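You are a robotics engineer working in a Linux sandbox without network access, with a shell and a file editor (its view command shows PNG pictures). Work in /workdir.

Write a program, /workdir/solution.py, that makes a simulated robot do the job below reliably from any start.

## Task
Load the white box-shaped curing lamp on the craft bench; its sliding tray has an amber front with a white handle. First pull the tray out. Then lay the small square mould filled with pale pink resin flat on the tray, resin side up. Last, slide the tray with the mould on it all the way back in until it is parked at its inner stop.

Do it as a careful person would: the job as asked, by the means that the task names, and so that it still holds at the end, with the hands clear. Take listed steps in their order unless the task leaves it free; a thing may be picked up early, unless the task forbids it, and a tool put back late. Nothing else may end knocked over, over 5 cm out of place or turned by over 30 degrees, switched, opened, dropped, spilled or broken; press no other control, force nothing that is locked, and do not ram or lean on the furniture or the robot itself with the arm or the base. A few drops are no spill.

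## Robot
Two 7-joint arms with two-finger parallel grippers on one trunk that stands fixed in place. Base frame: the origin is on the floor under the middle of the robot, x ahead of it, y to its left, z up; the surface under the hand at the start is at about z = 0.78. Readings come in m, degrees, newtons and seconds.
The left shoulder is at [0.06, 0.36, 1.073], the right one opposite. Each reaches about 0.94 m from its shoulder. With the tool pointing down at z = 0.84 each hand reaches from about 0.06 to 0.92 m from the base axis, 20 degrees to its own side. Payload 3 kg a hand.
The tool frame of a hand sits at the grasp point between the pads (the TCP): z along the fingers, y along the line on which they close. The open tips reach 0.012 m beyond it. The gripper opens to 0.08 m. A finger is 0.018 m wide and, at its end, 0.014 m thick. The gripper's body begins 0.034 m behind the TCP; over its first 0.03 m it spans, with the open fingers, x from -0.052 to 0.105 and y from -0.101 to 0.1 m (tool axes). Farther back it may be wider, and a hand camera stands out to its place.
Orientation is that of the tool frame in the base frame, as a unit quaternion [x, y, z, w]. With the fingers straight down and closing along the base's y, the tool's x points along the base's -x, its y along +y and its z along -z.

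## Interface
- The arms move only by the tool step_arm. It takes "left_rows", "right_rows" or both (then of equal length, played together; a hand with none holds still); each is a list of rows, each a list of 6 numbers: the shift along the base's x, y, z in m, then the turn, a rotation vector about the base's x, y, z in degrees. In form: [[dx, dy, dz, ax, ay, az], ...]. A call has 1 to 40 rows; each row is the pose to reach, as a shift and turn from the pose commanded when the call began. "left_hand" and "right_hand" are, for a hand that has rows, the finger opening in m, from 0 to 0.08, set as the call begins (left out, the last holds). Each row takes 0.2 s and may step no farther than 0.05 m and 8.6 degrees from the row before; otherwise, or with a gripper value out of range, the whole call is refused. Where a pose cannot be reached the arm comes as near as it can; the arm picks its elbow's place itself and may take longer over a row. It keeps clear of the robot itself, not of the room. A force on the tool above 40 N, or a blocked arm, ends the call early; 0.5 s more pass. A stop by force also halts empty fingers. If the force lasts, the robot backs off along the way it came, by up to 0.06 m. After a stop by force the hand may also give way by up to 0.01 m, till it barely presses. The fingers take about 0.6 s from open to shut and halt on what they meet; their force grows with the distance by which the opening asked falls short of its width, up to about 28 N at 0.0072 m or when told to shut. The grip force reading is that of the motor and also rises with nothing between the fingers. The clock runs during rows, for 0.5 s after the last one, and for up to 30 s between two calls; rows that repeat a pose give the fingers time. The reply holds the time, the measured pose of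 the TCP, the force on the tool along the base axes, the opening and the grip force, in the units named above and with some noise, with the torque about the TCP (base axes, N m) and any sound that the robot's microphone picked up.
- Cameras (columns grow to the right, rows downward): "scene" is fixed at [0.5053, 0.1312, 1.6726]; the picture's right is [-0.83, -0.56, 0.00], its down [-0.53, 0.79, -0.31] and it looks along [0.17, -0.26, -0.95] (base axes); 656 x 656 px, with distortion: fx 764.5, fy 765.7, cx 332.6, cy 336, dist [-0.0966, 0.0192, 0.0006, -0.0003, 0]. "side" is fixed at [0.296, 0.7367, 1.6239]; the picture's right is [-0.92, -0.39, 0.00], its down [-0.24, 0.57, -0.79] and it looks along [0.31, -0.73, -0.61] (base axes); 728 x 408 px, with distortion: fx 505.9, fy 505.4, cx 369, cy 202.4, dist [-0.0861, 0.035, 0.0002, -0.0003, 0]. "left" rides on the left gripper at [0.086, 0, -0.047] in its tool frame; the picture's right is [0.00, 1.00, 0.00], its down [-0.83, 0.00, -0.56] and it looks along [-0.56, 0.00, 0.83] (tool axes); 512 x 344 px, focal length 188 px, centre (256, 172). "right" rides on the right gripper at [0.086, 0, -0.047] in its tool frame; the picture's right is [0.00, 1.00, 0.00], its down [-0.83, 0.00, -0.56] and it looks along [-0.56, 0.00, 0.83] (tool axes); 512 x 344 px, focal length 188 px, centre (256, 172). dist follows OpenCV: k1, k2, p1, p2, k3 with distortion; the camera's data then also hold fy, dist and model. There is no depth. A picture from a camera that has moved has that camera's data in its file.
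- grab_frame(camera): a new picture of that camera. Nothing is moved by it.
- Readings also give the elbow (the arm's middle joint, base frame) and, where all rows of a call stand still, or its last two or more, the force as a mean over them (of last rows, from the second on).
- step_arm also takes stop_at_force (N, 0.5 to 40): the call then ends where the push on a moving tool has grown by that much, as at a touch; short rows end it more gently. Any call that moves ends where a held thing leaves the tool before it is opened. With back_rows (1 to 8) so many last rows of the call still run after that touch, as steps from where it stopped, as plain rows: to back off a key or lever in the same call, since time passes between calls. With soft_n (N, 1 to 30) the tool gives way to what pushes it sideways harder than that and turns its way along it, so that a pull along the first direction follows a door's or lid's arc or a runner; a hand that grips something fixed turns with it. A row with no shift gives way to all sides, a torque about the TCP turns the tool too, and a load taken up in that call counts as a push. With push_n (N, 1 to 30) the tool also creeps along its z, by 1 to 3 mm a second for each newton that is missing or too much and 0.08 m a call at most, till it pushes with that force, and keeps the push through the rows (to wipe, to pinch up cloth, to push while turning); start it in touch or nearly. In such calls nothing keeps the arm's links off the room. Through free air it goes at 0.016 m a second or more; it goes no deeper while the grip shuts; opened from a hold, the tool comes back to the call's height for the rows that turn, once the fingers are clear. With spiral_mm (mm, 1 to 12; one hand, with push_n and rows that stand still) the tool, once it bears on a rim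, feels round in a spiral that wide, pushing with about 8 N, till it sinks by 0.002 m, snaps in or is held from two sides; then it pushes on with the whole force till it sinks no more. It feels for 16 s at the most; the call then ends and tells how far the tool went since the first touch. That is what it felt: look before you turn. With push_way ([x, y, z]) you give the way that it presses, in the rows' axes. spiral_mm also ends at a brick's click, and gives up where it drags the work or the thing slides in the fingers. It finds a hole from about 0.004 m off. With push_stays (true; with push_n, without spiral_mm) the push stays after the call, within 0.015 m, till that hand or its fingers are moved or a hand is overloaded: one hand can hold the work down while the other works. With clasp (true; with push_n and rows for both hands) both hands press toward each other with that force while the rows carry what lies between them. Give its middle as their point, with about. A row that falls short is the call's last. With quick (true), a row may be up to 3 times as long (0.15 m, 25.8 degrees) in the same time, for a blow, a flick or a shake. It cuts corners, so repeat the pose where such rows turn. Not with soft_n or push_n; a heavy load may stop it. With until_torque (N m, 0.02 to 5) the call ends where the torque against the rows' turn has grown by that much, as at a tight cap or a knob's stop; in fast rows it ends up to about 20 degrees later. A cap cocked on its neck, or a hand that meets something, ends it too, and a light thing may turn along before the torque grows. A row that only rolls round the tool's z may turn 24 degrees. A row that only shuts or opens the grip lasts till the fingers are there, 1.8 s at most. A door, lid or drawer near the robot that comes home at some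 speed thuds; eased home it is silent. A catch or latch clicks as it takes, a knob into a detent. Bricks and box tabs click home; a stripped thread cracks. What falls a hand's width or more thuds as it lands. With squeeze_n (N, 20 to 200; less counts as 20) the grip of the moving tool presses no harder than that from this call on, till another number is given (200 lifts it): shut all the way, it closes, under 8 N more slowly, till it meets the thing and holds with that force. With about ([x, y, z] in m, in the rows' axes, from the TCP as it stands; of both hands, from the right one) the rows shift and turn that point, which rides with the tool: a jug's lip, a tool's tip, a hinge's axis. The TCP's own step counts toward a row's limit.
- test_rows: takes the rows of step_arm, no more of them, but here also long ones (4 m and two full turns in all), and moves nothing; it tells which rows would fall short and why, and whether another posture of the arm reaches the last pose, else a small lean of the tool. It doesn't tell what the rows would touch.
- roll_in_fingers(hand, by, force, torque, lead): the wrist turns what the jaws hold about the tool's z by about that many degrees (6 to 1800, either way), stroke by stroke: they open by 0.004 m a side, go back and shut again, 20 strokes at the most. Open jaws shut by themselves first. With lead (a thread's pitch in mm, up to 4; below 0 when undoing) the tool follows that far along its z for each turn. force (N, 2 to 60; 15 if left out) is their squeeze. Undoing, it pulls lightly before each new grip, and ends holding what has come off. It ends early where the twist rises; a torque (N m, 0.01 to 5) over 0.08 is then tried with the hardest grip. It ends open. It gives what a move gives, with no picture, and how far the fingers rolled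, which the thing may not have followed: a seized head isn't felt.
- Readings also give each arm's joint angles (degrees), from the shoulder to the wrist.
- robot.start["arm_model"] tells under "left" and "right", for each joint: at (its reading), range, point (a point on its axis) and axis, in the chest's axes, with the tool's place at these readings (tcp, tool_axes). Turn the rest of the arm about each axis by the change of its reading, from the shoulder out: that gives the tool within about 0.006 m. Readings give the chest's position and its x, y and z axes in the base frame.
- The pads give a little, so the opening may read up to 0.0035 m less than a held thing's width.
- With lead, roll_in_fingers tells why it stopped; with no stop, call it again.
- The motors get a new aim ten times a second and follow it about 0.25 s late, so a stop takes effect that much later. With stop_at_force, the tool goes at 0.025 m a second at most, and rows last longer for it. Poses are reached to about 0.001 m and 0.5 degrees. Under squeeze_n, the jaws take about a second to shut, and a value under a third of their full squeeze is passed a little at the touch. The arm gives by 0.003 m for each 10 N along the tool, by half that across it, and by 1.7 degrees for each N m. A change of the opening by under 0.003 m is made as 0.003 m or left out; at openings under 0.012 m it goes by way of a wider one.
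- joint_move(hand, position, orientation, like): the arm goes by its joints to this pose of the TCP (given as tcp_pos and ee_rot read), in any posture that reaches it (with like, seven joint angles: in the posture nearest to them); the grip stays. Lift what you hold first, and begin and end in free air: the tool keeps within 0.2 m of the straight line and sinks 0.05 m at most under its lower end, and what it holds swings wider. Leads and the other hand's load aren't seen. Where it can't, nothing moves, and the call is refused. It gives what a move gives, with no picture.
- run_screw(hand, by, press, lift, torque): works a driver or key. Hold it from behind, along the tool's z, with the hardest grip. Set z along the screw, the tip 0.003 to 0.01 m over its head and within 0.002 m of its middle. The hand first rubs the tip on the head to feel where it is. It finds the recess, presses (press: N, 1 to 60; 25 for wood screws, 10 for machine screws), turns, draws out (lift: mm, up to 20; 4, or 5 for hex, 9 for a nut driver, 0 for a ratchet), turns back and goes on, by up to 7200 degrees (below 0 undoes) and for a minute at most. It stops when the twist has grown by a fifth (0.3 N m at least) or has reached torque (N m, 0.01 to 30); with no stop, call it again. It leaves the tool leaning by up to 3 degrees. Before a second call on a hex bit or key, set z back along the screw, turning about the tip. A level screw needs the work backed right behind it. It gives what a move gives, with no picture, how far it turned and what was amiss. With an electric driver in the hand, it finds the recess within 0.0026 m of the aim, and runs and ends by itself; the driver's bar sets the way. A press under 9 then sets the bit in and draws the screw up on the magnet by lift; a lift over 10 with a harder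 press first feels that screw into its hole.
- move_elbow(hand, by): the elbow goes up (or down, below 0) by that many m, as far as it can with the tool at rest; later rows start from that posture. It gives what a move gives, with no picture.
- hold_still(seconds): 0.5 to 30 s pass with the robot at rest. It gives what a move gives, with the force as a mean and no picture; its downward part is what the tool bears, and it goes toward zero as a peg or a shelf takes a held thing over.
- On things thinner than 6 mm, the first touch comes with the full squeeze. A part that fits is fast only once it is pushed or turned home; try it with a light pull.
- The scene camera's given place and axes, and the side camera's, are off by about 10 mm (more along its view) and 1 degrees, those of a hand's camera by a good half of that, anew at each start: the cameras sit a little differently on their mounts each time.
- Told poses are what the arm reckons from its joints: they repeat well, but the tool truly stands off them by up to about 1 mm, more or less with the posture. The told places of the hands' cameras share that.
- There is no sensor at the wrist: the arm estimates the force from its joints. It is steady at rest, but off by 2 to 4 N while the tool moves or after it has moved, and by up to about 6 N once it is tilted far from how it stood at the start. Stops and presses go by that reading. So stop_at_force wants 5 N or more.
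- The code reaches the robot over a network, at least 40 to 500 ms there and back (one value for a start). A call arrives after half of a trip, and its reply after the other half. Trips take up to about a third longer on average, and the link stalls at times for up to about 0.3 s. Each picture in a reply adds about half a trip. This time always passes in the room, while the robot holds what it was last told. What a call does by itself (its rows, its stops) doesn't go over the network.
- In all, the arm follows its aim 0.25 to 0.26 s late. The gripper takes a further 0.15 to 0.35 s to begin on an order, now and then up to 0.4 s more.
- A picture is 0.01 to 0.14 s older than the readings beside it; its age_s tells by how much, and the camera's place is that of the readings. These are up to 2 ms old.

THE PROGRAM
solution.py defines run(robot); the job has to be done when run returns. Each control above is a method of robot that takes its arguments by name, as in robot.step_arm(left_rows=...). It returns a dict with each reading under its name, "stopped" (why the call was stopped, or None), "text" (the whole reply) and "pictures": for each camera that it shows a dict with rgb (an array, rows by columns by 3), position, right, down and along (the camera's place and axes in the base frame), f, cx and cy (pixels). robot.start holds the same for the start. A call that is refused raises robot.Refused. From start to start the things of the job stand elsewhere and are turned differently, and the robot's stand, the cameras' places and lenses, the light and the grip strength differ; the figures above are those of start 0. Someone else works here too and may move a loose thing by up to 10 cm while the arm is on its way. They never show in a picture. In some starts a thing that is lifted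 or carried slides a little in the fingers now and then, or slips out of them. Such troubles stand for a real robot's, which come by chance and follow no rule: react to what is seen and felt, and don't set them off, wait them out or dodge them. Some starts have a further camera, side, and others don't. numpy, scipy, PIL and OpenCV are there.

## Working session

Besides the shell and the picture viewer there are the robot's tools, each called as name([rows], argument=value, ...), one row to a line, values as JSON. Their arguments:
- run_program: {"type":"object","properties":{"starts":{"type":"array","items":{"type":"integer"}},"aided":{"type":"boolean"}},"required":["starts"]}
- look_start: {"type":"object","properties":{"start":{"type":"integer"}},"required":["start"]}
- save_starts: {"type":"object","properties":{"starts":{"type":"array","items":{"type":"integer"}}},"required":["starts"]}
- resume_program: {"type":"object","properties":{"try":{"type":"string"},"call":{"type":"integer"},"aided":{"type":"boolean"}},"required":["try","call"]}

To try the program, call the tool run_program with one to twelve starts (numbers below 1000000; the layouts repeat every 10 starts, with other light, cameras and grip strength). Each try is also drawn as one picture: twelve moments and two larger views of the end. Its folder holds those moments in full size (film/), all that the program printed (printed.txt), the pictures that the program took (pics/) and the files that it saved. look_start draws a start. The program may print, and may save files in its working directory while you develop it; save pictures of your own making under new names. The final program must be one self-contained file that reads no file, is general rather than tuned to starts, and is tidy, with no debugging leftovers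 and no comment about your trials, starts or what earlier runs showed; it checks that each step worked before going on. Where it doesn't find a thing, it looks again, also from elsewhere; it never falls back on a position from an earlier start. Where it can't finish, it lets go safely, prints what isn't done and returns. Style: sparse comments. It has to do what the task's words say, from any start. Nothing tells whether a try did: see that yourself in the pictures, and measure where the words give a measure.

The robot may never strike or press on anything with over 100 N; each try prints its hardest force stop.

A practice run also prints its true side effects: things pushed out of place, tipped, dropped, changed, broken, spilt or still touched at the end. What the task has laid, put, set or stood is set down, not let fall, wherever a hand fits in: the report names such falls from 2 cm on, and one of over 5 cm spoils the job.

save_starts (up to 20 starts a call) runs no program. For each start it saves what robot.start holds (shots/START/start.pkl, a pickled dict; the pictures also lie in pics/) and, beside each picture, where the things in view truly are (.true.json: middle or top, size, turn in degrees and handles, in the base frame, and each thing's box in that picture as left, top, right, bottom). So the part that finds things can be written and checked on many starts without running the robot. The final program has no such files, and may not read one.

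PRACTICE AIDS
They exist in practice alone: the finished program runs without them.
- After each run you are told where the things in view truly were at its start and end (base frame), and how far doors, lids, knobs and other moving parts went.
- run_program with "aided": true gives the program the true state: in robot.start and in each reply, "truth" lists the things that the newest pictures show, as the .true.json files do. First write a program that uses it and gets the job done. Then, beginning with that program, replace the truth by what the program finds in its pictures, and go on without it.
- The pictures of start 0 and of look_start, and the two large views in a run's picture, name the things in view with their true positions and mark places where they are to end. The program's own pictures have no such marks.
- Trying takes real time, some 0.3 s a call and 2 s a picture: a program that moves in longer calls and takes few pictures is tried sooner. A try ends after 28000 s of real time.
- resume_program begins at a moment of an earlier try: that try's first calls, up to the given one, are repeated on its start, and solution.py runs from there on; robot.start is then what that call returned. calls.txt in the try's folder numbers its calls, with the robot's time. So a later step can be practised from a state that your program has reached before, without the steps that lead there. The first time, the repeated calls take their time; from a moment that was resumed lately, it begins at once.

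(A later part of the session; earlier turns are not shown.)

```bash
cd /workdir; ls dev; wc -l dev/part1.py dev/part2.py; cat dev/part2.py
```

```text
aided.py
build.sh
debug.py
dims.json
exp.sh
exp_head.py
fitdims.py
head.py
mk.py
mounts.npy
part1.py
part1_v1.py
part2.py
part2_v1.py
sum.sh
t1.py
t2.py
t5.py
t6.py
t7.py
util.py
v.py
vis0.py
  388 dev/part1.py
  583 dev/part2.py
  971 total


class Trouble(Exception):
    """A step didn't work out."""


def attitude(tilt, yaw):
    """Fingers leaning forward by tilt degrees toward yaw, with the camera on the leading side."""
    s, c = np.sin(np.radians(tilt)), np.cos(np.radians(tilt))
    return Rot.from_euler('z', yaw) * Rot.from_matrix([[c, 0, s], [0, -1, 0], [s, 0, -c]])


def nearest_side(square_yaw, yaw):
    return yaw + (square_yaw - yaw + np.pi / 4) % (np.pi / 2) - np.pi / 4


class Hand:
    def __init__(self, robot, side):
        self.robot, self.side = robot, side
        self.sign = 1 if side == 'left' else -1
        self.note(robot.start)

    def note(self, reply):
        self.pos = np.array(reply[self.side + '_tcp_pos'], float)
        self.rot = Rot.from_quat(reply[self.side + '_ee_rot'])
        self.gap = reply[self.side + '_finger_gap']

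    def play(self, rows, grip=None, **options):
        """Runs the rows; returns why they were stopped, if they were."""
        options[self.side + '_rows'] = np.asarray(rows, float).tolist()
        if grip is not None:
            options[self.side + '_hand'] = grip
        reply = self.robot.step_arm(**options)
        self.note(reply)
        return reply['stopped']

    def move(self, rows, grip=None):
        stopped = self.play(rows, grip)
        if stopped:
            raise Trouble(stopped)

    @staticmethod
    def rows(shift, turn=(0, 0, 0), step=0.04):
        count = int(np.clip(np.ceil(max(np.linalg.norm(shift) / step, np.linalg.norm(turn) / 7)), 1, 40))
        return np.outer(np.arange(1, count + 1) / count, np.r_[shift, turn])

    def rows_to(self, pos, rot=None, step=0.04):
        turn = np.zeros(3) if rot is None else (rot * self.rot.inv()).as_rotvec(degrees=True)
        return self.rows(pos - self.pos, turn, step)

    def shift(self, by, step=0.02):
        self.move(self.rows(by, step=step))

    def rise_to(self, z, step=0.02):
        if self.pos[2] < z - 0.003:
            self.shift([0, 0, z - self.pos[2]], step)

    def lower_to(self, pos):
        self.play(self.rows_to(pos, step=0.002), stop_at_force=6)

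    def go(self, pos, rot=None, step=0.04, within=0.02, grip=None):
        for _ in range(3):
            self.move(self.rows_to(pos, rot, step), grip)
            miss = np.linalg.norm(pos - self.pos)
            if miss < within:
                return
        if miss > within + 0.002:
            raise Trouble('the hand fell short of its aim')

    def trace(self, points, rot, step):
        rows = self.rows_to(points[0], rot, step)
        for leg in np.diff(points, axis=0):
            rows = np.r_[rows, rows[-1] + self.rows(leg, step=step)]
        self.move(rows)

    def reaches(self, pos, rot):
        reply = self.robot.test_rows(**{self.side + '_rows': self.rows_to(pos, rot).tolist()})
        return 'every row' in reply['text']

    def grip(self, opening, **options):
        self.play(np.zeros((5, 6)), opening, **options)

    def look(self):
        return View(self.robot.grab_frame(camera=self.side)['pictures'][self.side], self)


def slab(lo, hi, spacing=0.006):
    axes = [np.linspace(a, b, int((b - a) / spacing) + 2) if b > a else [a] for a, b in zip(lo, hi)]
    return np.stack(np.meshgrid(*axes), -1).reshape(-1, 3)


# The low parts of the open gripper in tool axes: fingers, palm, motor box, camera.
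GRIPPER = np.concatenate([
    slab([-0.009, 0.034, -0.034], [0.009, 0.054, 0.012]), slab([-0.009, -0.054, -0.034], [0.009, -0.034, 0.012]),
    slab([-0.03, -0.1, -0.034], [0.03, 0.1, -0.034]), slab([-0.052, -0.05, -0.082], [-0.03, 0.05, -0.045]),
    slab([0.075, -0.03, -0.049], [0.091, 0.03, -0.049]),
])

# Tilts at which the hand fits between the tray's front and the lamp, each with the
# distance from the handle to the TCP that it needs.
SEATS = {20: 0.101, 25: 0.105, 30: 0.111, 35: 0.117}
MOULD_SEAT = 0.096
HANDLE_TILT = 45
HOVER, HOLD = np.array([-0.03, 0, 0.07]), np.array([0.004, 0, 0.034])
LOW, HIGH = 0.02, 0.071
PULL, PUSH = 1, -1
MOST_DRAG = {PULL: 0.03, PUSH: 0.012}
STEPS = ('pull the tray out', 'lay the mould on the tray', 'slide the tray back in')

Grasp = namedtuple('Grasp', 'tilt yaw lead')


def grasp_point(pose, grasp):
    """Where the TCP holds the mould with the fingertips just clear of what it lies on."""
    tilt = np.radians(grasp.tilt)
    return pose[:3] + grasp.lead * heading(grasp.yaw) + [0, 0, 0.012 * np.cos(tilt) + 0.009 * np.sin(tilt) + 0.002]


def bearing(opening, way):
    """How deep to bear on the handle, and by how many degrees to tip it up.

    The lamp slides about as easily as its tray, so the hand presses it onto the bench:
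    the less the farther out the tray is, or the lamp would lean over. A push helps to right it.
    """
    depth = (0.00046 if way == PULL else 0.00072) / (0.025 + max(opening, 0))
    return np.array([min(depth, 0.0075), np.interp(opening, [0.03, 0.09], [0, 5])])


class Job:
    def __init__(self, robot):
        self.robot = robot
        self.hands = {side: Hand(robot, side) for side in ('left', 'right')}
        self.hand = None
        self.state = np.zeros(STATE_SIZE)
        self.state[LAMP] = [0, 0, BENCH, 0]
        self.spotted = self.calibrated = False
        self.hint = None
        self.holding = None
        self.in_hand = None
        self.blocked = False
        self.borne = np.zeros(2)
        self.home = None
        self.extra_press = self.dragged = 0.0
        self.doubts = 0
        self.lifted = self.laid = self.parked = False
        self.slack = 0.0015

    @property
    def yaw(self):
        return self.state[LAMP][3]

    @property
    def bench(self):
        return self.state[LAMP][2]

    @property
    def opening(self):
        return self.state[OPENING]

    @property
    def tray_is_out(self):
        return self.opening > TRAVEL - (0.006 if self.dragged < 0.015 else 0.014)

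    @property
    def inward(self):
        return heading(self.yaw)

    def at_lamp(self, offset):
        return place(offset, self.state[LAMP])

    def at_tray(self, offset):
        """A point given in lamp axes from the bench under the handle."""
        return self.at_lamp(np.add(offset, [HANDLE[0] - self.opening, 0, 0]))

    def from_tray(self, point):
        return unplace(point, self.state[LAMP]) - [HANDLE[0] - self.opening, 0, 0]

    def fixed_views(self):
        for name in ('scene', 'side'):
            if name in self.robot.start['pictures']:
                yield View(self.robot.grab_frame(camera=name)['pictures'][name])

    def lookouts(self):
        for x in (0.6, 0.42):
            for y in (0.08, 0.33, -0.17):
                yield np.array([x, y * self.hand.sign, self.bench + 0.25])

    def prepare(self):
        """Picks the arm on the side of the work, parks the other and turns the camera forward."""
        views = [View(picture) for picture in self.robot.start['pictures'].values()]
        score, lamp = max((spot_lamp(view, self.state) for view in views), key=lambda found: found[0])
        if score > 1.2:
            self.state[LAMP], self.spotted = lamp, True
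        middle = self.state[LAMP][1]
        moulds = [found for view in views for found in spot_moulds(view, self.state)]
        if moulds:
            self.hint = max(moulds, key=lambda found: found[0])[1]
            middle = (middle + self.hint[1]) / 2
        hand, idle = (self.hands[side] for side in (('left', 'right') if middle > 0.06 else ('right', 'left')))
        idle.go(np.array([0.45, 0.42 * idle.sign, BENCH + 0.3]))
        hand.go(np.array([0.55, 0.25 * hand.sign, BENCH + 0.24]), attitude(0, hand.sign * np.pi / 2), grip=0.08)
        hand.go(np.array([0.55, 0.15 * hand.sign, BENCH + 0.24]), attitude(25, 0))
        self.hand = hand

    def search_lamp(self):
        def views():
            yield from self.fixed_views()
            for spot in self.lookouts():
                if self.hand.reaches(spot, attitude(42, 0)):
                    self.hand.go(spot, attitude(42, 0))
                    yield self.hand.look()
                    yield from self.fixed_views()

        for view in views():
            score, pose = spot_lamp(view, self.state)
            if score > 1.2:
                self.state[LAMP], self.spotted = pose, True
                return
        raise Trouble('the lamp was not found')

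    def aim_camera(self, view):
        """The finger pads in the picture tell how the camera is shifted on its mount."""
        self.state[MOUNT] = 0
        shifts = slab([-0.014, -0.014, -0.03], [0.014, 0.014, 0.03], 0.002)
        self.state[:3] = shifts[view.best_shift(PADS, self.state, -shifts @ view.axes, 3.0)]
        self.state = fit([view], PADS, self.state, spread(mount=[0.005] * 3 + [0.003] * 3), (4, 3))

    def survey_lamp(self):
        """Measures the lamp and the tray from above; returns that view."""
        self.hand.rise_to(self.bench + 0.1)
        for height in (0.16, 0.21) * 2:
            if not self.spotted:
                self.search_lamp()
            self.hand.go(self.at_lamp([-0.145, 0, height]), attitude(42, self.yaw), grip=0.08)
            view = self.hand.look()
            if not self.calibrated:
                self.aim_camera(view)
            score, pose = spot_lamp(view, self.state)
            if score < 1.0:
                self.spotted = height < 0.2
                continue
            self.state[LAMP] = pose
            sigma = spread(lamp=[0.02, 0.02, 0 if self.calibrated else 0.01, 0.05])
            state = fit([view], BODY, self.state, sigma, (8, 8, 5, 3))
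            state[OPENING] = 0
            state = scan_opening(view, state, -0.008, TRAVEL + 0.01)
            state = fit([view], BODY + TRAY, state, sigma + spread(opening=0.01), (4, 3, 2))
            if view.confirms(BODY, state) and view.confirms(TRAY, state, 0.4, 8):
                self.state = state
                return view
        self.calibrated = False
        raise Trouble('the lamp could not be measured')

    def hover_at_handle(self, overview=None):
        """Measures lamp and tray from close by; at first, with the overview, the camera's mount too."""
        self.hand.go(self.at_tray(HOVER), attitude(40, self.yaw), grip=0.08)
        view, prior = self.hand.look(), self.state.copy()
        if self.calibrated:
            views, parts, sigma = [view], BODY + TRAY, spread(lamp=[0.02, 0.02, 0, 0.05], opening=0.005)
        else:
            views, parts, prior[MOUNT] = [view, overview], BODY + TRAY + PADS, 0
            sigma = spread([0.006, 0.006, 0.012] + [0.008] * 3, [0.02, 0.02, 0.01, 0.05], 0.005)
        state = fit(views, parts, self.state, sigma, (8, 5), prior)
        state = fit(views, parts, scan_opening(view, state, -0.01, 0.01), sigma, (5, 3, 2), prior)
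        self.calibrated = view.confirms(TRAY, state, 0.45) and view.confirms(BODY + TRAY, state, 0.5)
        if not self.calibrated:
            raise Trouble('the handle is not where it was')
        self.state = state
        if self.home is not None:
            self.note_drag()
            self.home = None
        return view

    def note_drag(self):
        """Bears harder from now on if the lamp has come along with its tray; tells whether it has."""
        before, self.dragged = self.dragged, (self.home - self.state[LAMP][:3]) @ self.inward
        came_along = abs(self.dragged - before) > 0.003
        self.extra_press = min(self.extra_press + 0.001 * came_along, 0.004)
        return came_along

    def follow_lamp(self, way):
        """With the handle in the fingers, keeps track of the lamp as far as it is in view."""
        view = self.hand.look()
        self.state[OPENING] += HOLD[0] - self.from_tray(self.hand.pos)[0]
        if view.support(BODY, self.state)[1] >= 16:
            shifts = -way * np.arange(-0.003, 0.018, 0.0005)[:, None] * self.inward
            state = self.state.copy()
            state[LAMP][:3] += shifts[view.best_shift(BODY, state, shifts)]
            state = fit([view], BODY, state, spread(lamp=[0.002, 0.002, 0, 0.005]), (8, 5, 3))
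            if not view.confirms(BODY, state, 0.3, 8):
                raise Trouble('the lamp is not where it was')
            self.state = state
            self.state[OPENING] += HOLD[0] - self.from_tray(self.hand.pos)[0]
        in_sight = self.laid and way == PUSH and self.opening > 0.08
        if in_sight and self.doubts < 2 and not self.lies_well(self.mould_on_tray(view)):
            self.laid, self.doubts = False, self.doubts + 1
            raise Trouble('the mould has shifted on the tray')

    def take_handle(self):
        hand = self.hand
        if np.linalg.norm(self.from_tray(hand.pos) - HOVER) > 0.01:
            self.hover_at_handle()
        self.home = self.state[LAMP][:3] + self.dragged * self.inward
        hand.go(self.at_tray(HOLD), attitude(HANDLE_TILT, self.yaw), 0.01, 0.0007)
        self.holding, self.borne = 'handle', np.zeros(2)
        hand.grip(0.0, squeeze_n=200)
        if not 0.054 < hand.gap < 0.064:
            raise Trouble('the handle was missed')

    def stroke(self, way, length, step):
        """Moves the handle while bearing on it."""
        hand, start, outward = self.hand, self.hand.pos, -way * self.inward
        depth, tip = bearing(self.opening + way * length, way) + [self.extra_press, 0] - self.borne
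        tip = max(tip, 0)
        hand.move(hand.rows(length * outward - [0, 0, depth], tip * heading(self.yaw + np.pi / 2), step))
        self.borne += depth, tip
        if hand.gap < 0.05:
            raise Trouble('the handle slipped from the fingers')
        if (hand.pos - start) @ outward < length - 0.006:
            raise Trouble('the hand fell short of its aim')

    def overdragged(self, way):
        return way * self.dragged > MOST_DRAG[way]

    def slide_tray(self, way):
        """Moves the tray to its stop; going on past it takes a dragged lamp back."""
        goal, longest = TRAVEL * (way == PULL), 0.008
        self.take_handle()
        self.stroke(way, 0.0, 0.001)
        for _ in range(20):
            self.follow_lamp(way)
            if self.note_drag():
                longest = 0.008
                self.stroke(way, 0.0, 0.001)
            left = way * (goal - self.opening)
            if left < 0.008:
                beyond = max(-way * self.dragged, 0.0025 * (way == PUSH))
                self.stroke(way, left + beyond, 0.0004)
                self.state[OPENING] = goal
                self.state[LAMP][:3] -= way * beyond * self.inward
                break
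            if self.overdragged(way):
                break
            self.stroke(way, min(longest, left - 0.004), 0.003)
            longest = min(longest + 0.004, 0.015)
        self.hand.shift([0, 0, self.borne[0] - 0.0015], 0.001)
        self.let_go()

    def let_go(self):
        held, self.holding, self.in_hand = self.holding, None, None
        if held == 'handle':
            self.hand.grip(0.08)
            self.hand.shift([0, 0, 0.04] - 0.03 * self.inward)
        elif held == 'mould':
            self.hand.grip(0.068)
            self.hand.shift([0, 0, 0.06], 0.015)

    def on_tray(self, pose):
        x, y, _ = self.from_tray(pose[:3])
        return 0.03 < x < 0.16 and abs(y) < 0.068

    def lies_well(self, pose):
        if pose is None:
            return False
        x, y, _ = self.from_tray(place(SHELL.points, pose)).T
        return x.max() < 0.15 and abs(y).max() < 0.064

    def measure_mould(self, view, pose, reaches=(8, 5, 3, 2)):
        """The mould's fitted pose if its square outline is there, and whether resin shows in it."""
        state = self.state.copy()
        state[MOULD] = pose
        shell = [SHELL._replace(channel='light') if self.on_tray(pose) else SHELL]
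        state = fit([view], shell + [RESIN, GLOSS], state, spread(mould=[0.02, 0.02, 0, 0.3]), reaches)
        if not view.confirms(shell, state, 0.55):
            return None, False
        return state[MOULD], view.confirms([RESIN], state, 0.5, 8) or view.confirms([GLOSS], state, 0.6, 8)

    def mould_on_tray(self, view):
        """The pose of the mould if the view shows it lying flat on the tray, resin up."""
        state = self.state.copy()
        state[MOULD] = np.r_[self.at_tray([0.09, 0, BED_Z]), self.yaw]
        shifts = place(slab([-0.045, -0.066, 0], [0.045, 0.066, 0], 0.0015), [0, 0, 0, self.yaw])
        state[MOULD][:3] += shifts[view.best_shift([RESIN], state, shifts)]
        state = fit([view], [RESIN], state, spread(mould=[0.01, 0.01, 0, 0]), (3, 2))
        shell, options = [SHELL._replace(channel='light')], []
        for turn in np.radians(np.arange(-45, 45, 5)):
            state[MOULD][3] = self.yaw + turn
            options.append((view.support(shell, state)[0], state[MOULD].copy()))
        pose, resin = self.measure_mould(view, max(options, key=lambda option: option[0])[1], (3, 2))
        return pose if resin else None

    def check_tray(self, close_up, overview):
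        def views():
            yield from (close_up, overview)
            for offset, tilt in (([-0.03, 0.02, 0.1], 38), ([0.03, 0, 0.11], 32)):
                self.hand.go(self.at_tray(offset), attitude(tilt, self.yaw))
                yield self.hand.look()

        return next((pose for pose in map(self.mould_on_tray, views()) if pose is not None), None)

    def find_mould(self):
        def spots():
            if self.hint is not None:
                yield np.r_[self.hint[:2] - 0.05 * self.inward[:2], self.bench + 0.17]
            for view in self.fixed_views():
                for _, pose in spot_moulds(view, self.state)[:1]:
                    yield np.r_[pose[:2] - 0.03 * self.inward[:2], self.bench + 0.21]
            yield from self.lookouts()

        rot = attitude(28, self.yaw)
        self.hand.rise_to(self.bench + 0.13)
        for spot in spots():
            if not self.hand.reaches(spot, rot):
                continue
            self.hand.go(spot, rot, grip=0.08)
            view = self.hand.look()
            for score, rough in spot_moulds(view, self.state, spot[:2] - 0.3, spot[:2] + 0.3)[:3]:
                pose, resin = self.measure_mould(view, rough, (4, 3, 2))
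                if score > 0.7 and resin:
                    self.hint = pose
                    return pose
        raise Trouble('the mould was not found')

    def fits_in(self, pos, rot, margin=0.003):
        """Whether the open gripper can come straight down to this pose, past the lamp and the tray."""
        x, y, z = unplace(pos + rot.apply(GRIPPER), self.state[LAMP]).T
        out = self.opening
        for near, far, half, top in ((0, 0.15, 0.09, 0.087), (-0.007 - out, -0.003 - out, 0.074, 0.057),
                                     (-0.034 - out, -0.006 - out, 0.03, 0.035), (-out, 0, 0.068, 0.007)):
            if ((x > near - margin) & (x < far + margin) & (abs(y) < half + margin) & (z < top + margin)).any():
                return False
        return True

    def plan_grasp(self, pose):
        """A grasp that is in reach, keeps off the lamp and also suits the tray."""
        hand, favoured = self.hand, self.yaw + 0.15 * self.hand.sign
        yaws = nearest_side(pose[3], self.yaw) + np.radians([-90, 0, 90])
        yaws = sorted(yaws, key=lambda yaw: abs(yaw - favoured))[:2]
        for yaw in yaws[::-1] if self.blocked else yaws:
            for tilt, seat in SEATS.items():
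                grasp = Grasp(tilt, yaw, min(0.008, seat - MOULD_SEAT))
                point, rot = grasp_point(pose, grasp), attitude(tilt, yaw)
                seated = self.at_lamp([HANDLE[0] - TRAVEL + seat + 0.004, 0, 0.025])
                if (self.fits_in(point, rot) and hand.reaches(seated, attitude(tilt, self.yaw))
                        and hand.reaches(point, rot)):
                    return grasp
        return None

    def pick_mould(self, pose, grasp):
        hand = self.hand
        for back, height in ((0.05, 0.07), (0.0, 0.03), (0.0, 0.03), (0.0, 0.03)):
            point, rot = grasp_point(pose, grasp), attitude(grasp.tilt, grasp.yaw)
            if not self.fits_in(point, rot, 0.001):
                raise Trouble('the mould lies too close to the tray')
            if back and self.on_tray(pose):
                back, height = 0.01, 0.08
            hand.go(point - back * heading(grasp.yaw) + [0, 0, height], rot, grip=0.08)
            before, (pose, _) = pose, self.measure_mould(hand.look(), pose)
            if pose is None:
                raise Trouble('the mould is not where it was')
            self.hint, grasp = pose, grasp._replace(yaw=nearest_side(pose[3], grasp.yaw))
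            if not back and np.linalg.norm(pose[:2] - before[:2]) < 0.003:
                break
        point = grasp_point(pose, grasp)
        hand.go(point + [0, 0, 0.014], attitude(grasp.tilt, grasp.yaw), 0.005, grip=0.068)
        hand.lower_to(point)
        if hand.pos[2] > point[2] + 0.003:
            self.blocked = not self.blocked
            raise Trouble('the fingers met something above the mould')
        self.holding = 'mould'
        hand.grip(0.0, squeeze_n=20)
        if not 0.042 < hand.gap < 0.053:
            raise Trouble('the mould was missed')
        self.lifted, self.in_hand = True, np.array([-grasp.lead, 0, pose[2] - hand.pos[2]])
        in_front = self.from_tray(hand.pos)[0] < -0.05
        hand.rise_to(self.bench + (LOW if in_front else HIGH) - self.in_hand[2], 0.007 if in_front else 0.015)

    def carry(self, tilt, *offsets):
        """Takes the mould, level, along places given from the bench under the handle."""
        self.hand.trace(self.at_tray(np.array(offsets) - self.in_hand), attitude(tilt, self.yaw), 0.02)
        if self.hand.gap < 0.04:
            raise Trouble('the mould slipped from the fingers')

    def lay_mould(self, tilt):
        hand, seat, way = self.hand, SEATS[tilt] + self.in_hand[0], []
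        if hand.pos[2] < self.bench + HIGH:
            self.carry(tilt, [-0.06, 0, LOW])
            view = hand.look()
            state = fit([view], TRAY, self.state, spread(lamp=[0.01, 0.01, 0, 0.01]))
            if not view.confirms(TRAY, state, 0.4):
                raise Trouble('the tray is not where it was')
            self.state, way = state, [[-0.04, 0, HIGH]]
        self.carry(tilt, *way, [seat, 0, HIGH], [seat, 0, BED_Z + 0.013])
        hand.lower_to(self.at_tray([seat, 0, BED_Z - 0.001] - self.in_hand))
        self.hint = np.r_[hand.pos, 0]
        self.let_go()

    def clear_mould(self):
        """Moves the mould away from the tray, which has to go back in for that."""
        self.slide_tray(PUSH)
        pose = self.find_mould()
        grasp = self.plan_grasp(pose)
        if grasp is None:
            raise Trouble('the mould is out of reach')
        self.pick_mould(pose, grasp)
        self.carry(grasp.tilt, [self.opening - TRAVEL - 0.08, 0, self.hand.pos[2] + self.in_hand[2] - self.bench])
        self.put_down()

    def put_down(self):
        """Lets go, after lowering a mould that is still held onto what lies under it."""
        hand = self.hand
        if self.in_hand is not None and hand.gap > 0.04:
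            ahead = self.from_tray(hand.pos)[0]
            if ahead > -0.05 and hand.pos[2] > self.bench + HIGH:
                hand.shift((-0.07 - ahead) * self.inward)
            hand.lower_to(np.r_[hand.pos[:2], self.bench - 0.001 - self.in_hand[2]])
        if self.holding == 'mould':
            self.hint = np.r_[hand.pos, 0]
        self.let_go()

    def fetch_mould(self, pose):
        self.hand.rise_to(self.bench + 0.13)
        pose = self.find_mould() if pose is None else pose
        grasp = self.plan_grasp(pose)
        if grasp is not None:
            self.pick_mould(pose, grasp)
            self.lay_mould(grasp.tilt)
        elif self.on_tray(pose) or np.linalg.norm(self.from_tray(pose[:3]) - [0.06, 0, 0]) > 0.2:
            raise Trouble('the mould is out of reach')
        else:
            self.clear_mould()

    def park_tray(self):
        if self.opening > self.slack:
            self.slide_tray(PULL if self.overdragged(PUSH) and self.opening > 0.008 else PUSH)
            self.hover_at_handle()
        self.parked = self.opening < self.slack
        self.slack = min(self.slack + 0.0005, 0.003)

    def advance(self):
        """Looks at how things stand and does the next step that is open."""
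        if self.hand is None:
            self.prepare()
        overview = self.survey_lamp()
        close_up, pose = self.hover_at_handle(overview), None
        if self.lifted and self.opening > TRAVEL - 0.03:
            pose = self.check_tray(close_up, overview)
            self.laid = self.lies_well(pose)
        if self.laid:
            self.park_tray()
        elif not self.tray_is_out:
            self.slide_tray(PUSH if self.overdragged(PULL) else PULL)
        else:
            self.fetch_mould(pose)

    def withdraw(self):
        if self.hand is not None:
            self.hand.grip(0.08)
            self.hand.rise_to(self.bench + 0.12)
            self.hand.shift([0, 0, 0.08] - 0.12 * self.inward, 0.04)

    def attempt(self, action):
        try:
            action()
        except (Trouble, self.robot.Refused) as trouble:
            print('Setback:', trouble)
            return False
        return True

    def steps_left(self):
        return STEPS[3 if self.parked else 2 if self.laid else int(self.tray_is_out):]


def run(robot):
    job = Job(robot)
    for _ in range(16):
        if not job.attempt(job.advance):
            job.attempt(job.put_down)
        if job.parked:
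            break
    job.attempt(job.withdraw)
    left = job.steps_left()
    print('Not done: ' + '; '.join(left) + '.' if left else 'Done.')
```

```bash
cd /workdir; cat dev/debug.py; cat dev/build.sh; cat dev/sum.sh; ls runs | tail -20
```

```text
import pickle, sys, traceback
np.set_printoptions(precision=4, suppress=True, linewidth=200)
_run = run
def run(robot):
    log = open('log.txt', 'w'); shots = []; truth = {}; jobs = []
    def say(*a): print(*a, file=log, flush=True)
    def note(r):
        for t in r.get('truth') or []: truth[t['name']] = t
    def brief():
        m, t, l = truth.get('filled resin mould'), truth.get('curing tray'), truth.get('uv lamp')
        return ' '.join([f"M{m['centre']} {m['yaw']} t{m['tilt']}" if m else '', f"T{t['now']} {t['handles'][0]}" if t else '', f"L{l['centre']} {l['yaw']} t{l['tilt']}" if l else ''])
    note(robot.start)
    class R:
        start = robot.start; Refused = robot.Refused
        def step_arm(s, **k):
            r = robot.step_arm(**k); note(r); h = 'left' if 'left_rows' in k else 'right'
            say(r['clock'], [f.name for f in traceback.extract_stack()[:-1] if f.name not in ('play', 'go', 'shift', 'move', 'trace')][-1], r[h + '_tcp_pos'], 'F', r[h + '_force'], 'g', r[h + '_finger_gap'], brief(), r['stopped'] or '', *[x for x in r['text'].split('\n') if 'sound' in x or 'heard' in x])
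            s.last = r; return r
        def test_rows(s, **k):
            r = robot.test_rows(**k); say('  test', r['text'][:60]); return r
        def grab_frame(s, camera):
            r = robot.grab_frame(camera=camera); note(r); j = jobs[0]
            tag = [f.name for f in traceback.extract_stack()[:-1] if f.name != 'look'][-1]
            shots.append(dict(cam=camera, tag=tag, pic=r['pictures'][camera], state={k: v for k, v in s.last.items() if k not in ('pictures', 'truth')}, truth=dict(truth), est=j.state.copy()))
            say('  shot', len(shots) - 1, tag, camera); return r
    init = Job.__init__
    def spy(self, r): init(self, r); jobs.append(self)
    Job.__init__ = spy
    def wrap(name):
        f = getattr(Job, name)
        def g(self, *a, **k):
            try: r = f(self, *a, **k)
            except Trouble as e: say('  TROUBLE', name, e); raise
            s = self.state
            say('  >', name, '' if isinstance(r, View) or r is None else r, *(() if 'mould' in name or 'grasp' in name else ('H', self.at_tray([0, 0, 0.03]), 'yaw %.2f open %.1f drag %.1f x %.0f' % (np.degrees(s[9]), 1000 * s[10], 1000 * self.dragged, 1000 * self.extra_press), 'mount', (s[:6] * [1e3, 1e3, 1e3, 57.3, 57.3, 57.3]).round(1) if name in ('hover_at_handle', 'survey_lamp') else '')))
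            return r
        setattr(Job, name, g)
    for n in ('survey_lamp', 'hover_at_handle', 'follow_lamp', 'measure_mould', 'mould_on_tray', 'plan_grasp', 'check_held'):
        if hasattr(Job, n): wrap(n)
    try: _run(R())
    finally: pickle.dump(shots, open('shots.pkl', 'wb'))
#!/bin/bash
cd /workdir/dev
if [ "$1" = debug ]; then cat part1.py part2.py debug.py > ../solution.py; else cat part1.py part2.py > ../solution.py; fi
python3 -c "import sys; sys.path.insert(0,'/workdir'); import solution" && wc -l ../solution.py
#!/bin/bash
# summary of debug runs
for d in "$@"; do
python3 - $d <<'P'
import re,sys
L=open(sys.argv[1]+'/log.txt').read().split('\n')
lam=[re.search(r'L\[([-\d.]+), ([-\d.]+), [-\d.]+\] ([-\d.]+) t(\d+)',l) for l in L]; lam=[[float(x) for x in m.groups()] for m in lam if m]
x0=lam[0][0]
print(sys.argv[1][5:],'lamp dx %.0f..%.0f end %.0f yaw %.0f tilt<=%d'%(1000*min(l[0]-x0 for l in lam),1000*max(l[0]-x0 for l in lam),1000*(lam[-1][0]-x0),lam[-1][2]-lam[0][2],max(l[3] for l in lam)),
 '| hover open',[re.search(r'open (\S+)',l).group(1) for l in L if '> hover' in l],'|',[l.strip()[8:70] for l in L if 'TROUBLE' in l],[l.split()[1]+':'+l[l.index('heard'):] for l in L if 'heard' in l])
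P
done
008_start21
008_start22
008_start24
008_start25
008_start26
008_start27
008_start28
008_start29
009_start28
010_start28
010_start29
011_start12
011_start3
011_start5
011_start8
012_start28
012_start5
012_start9
013_start28
013_start5
```

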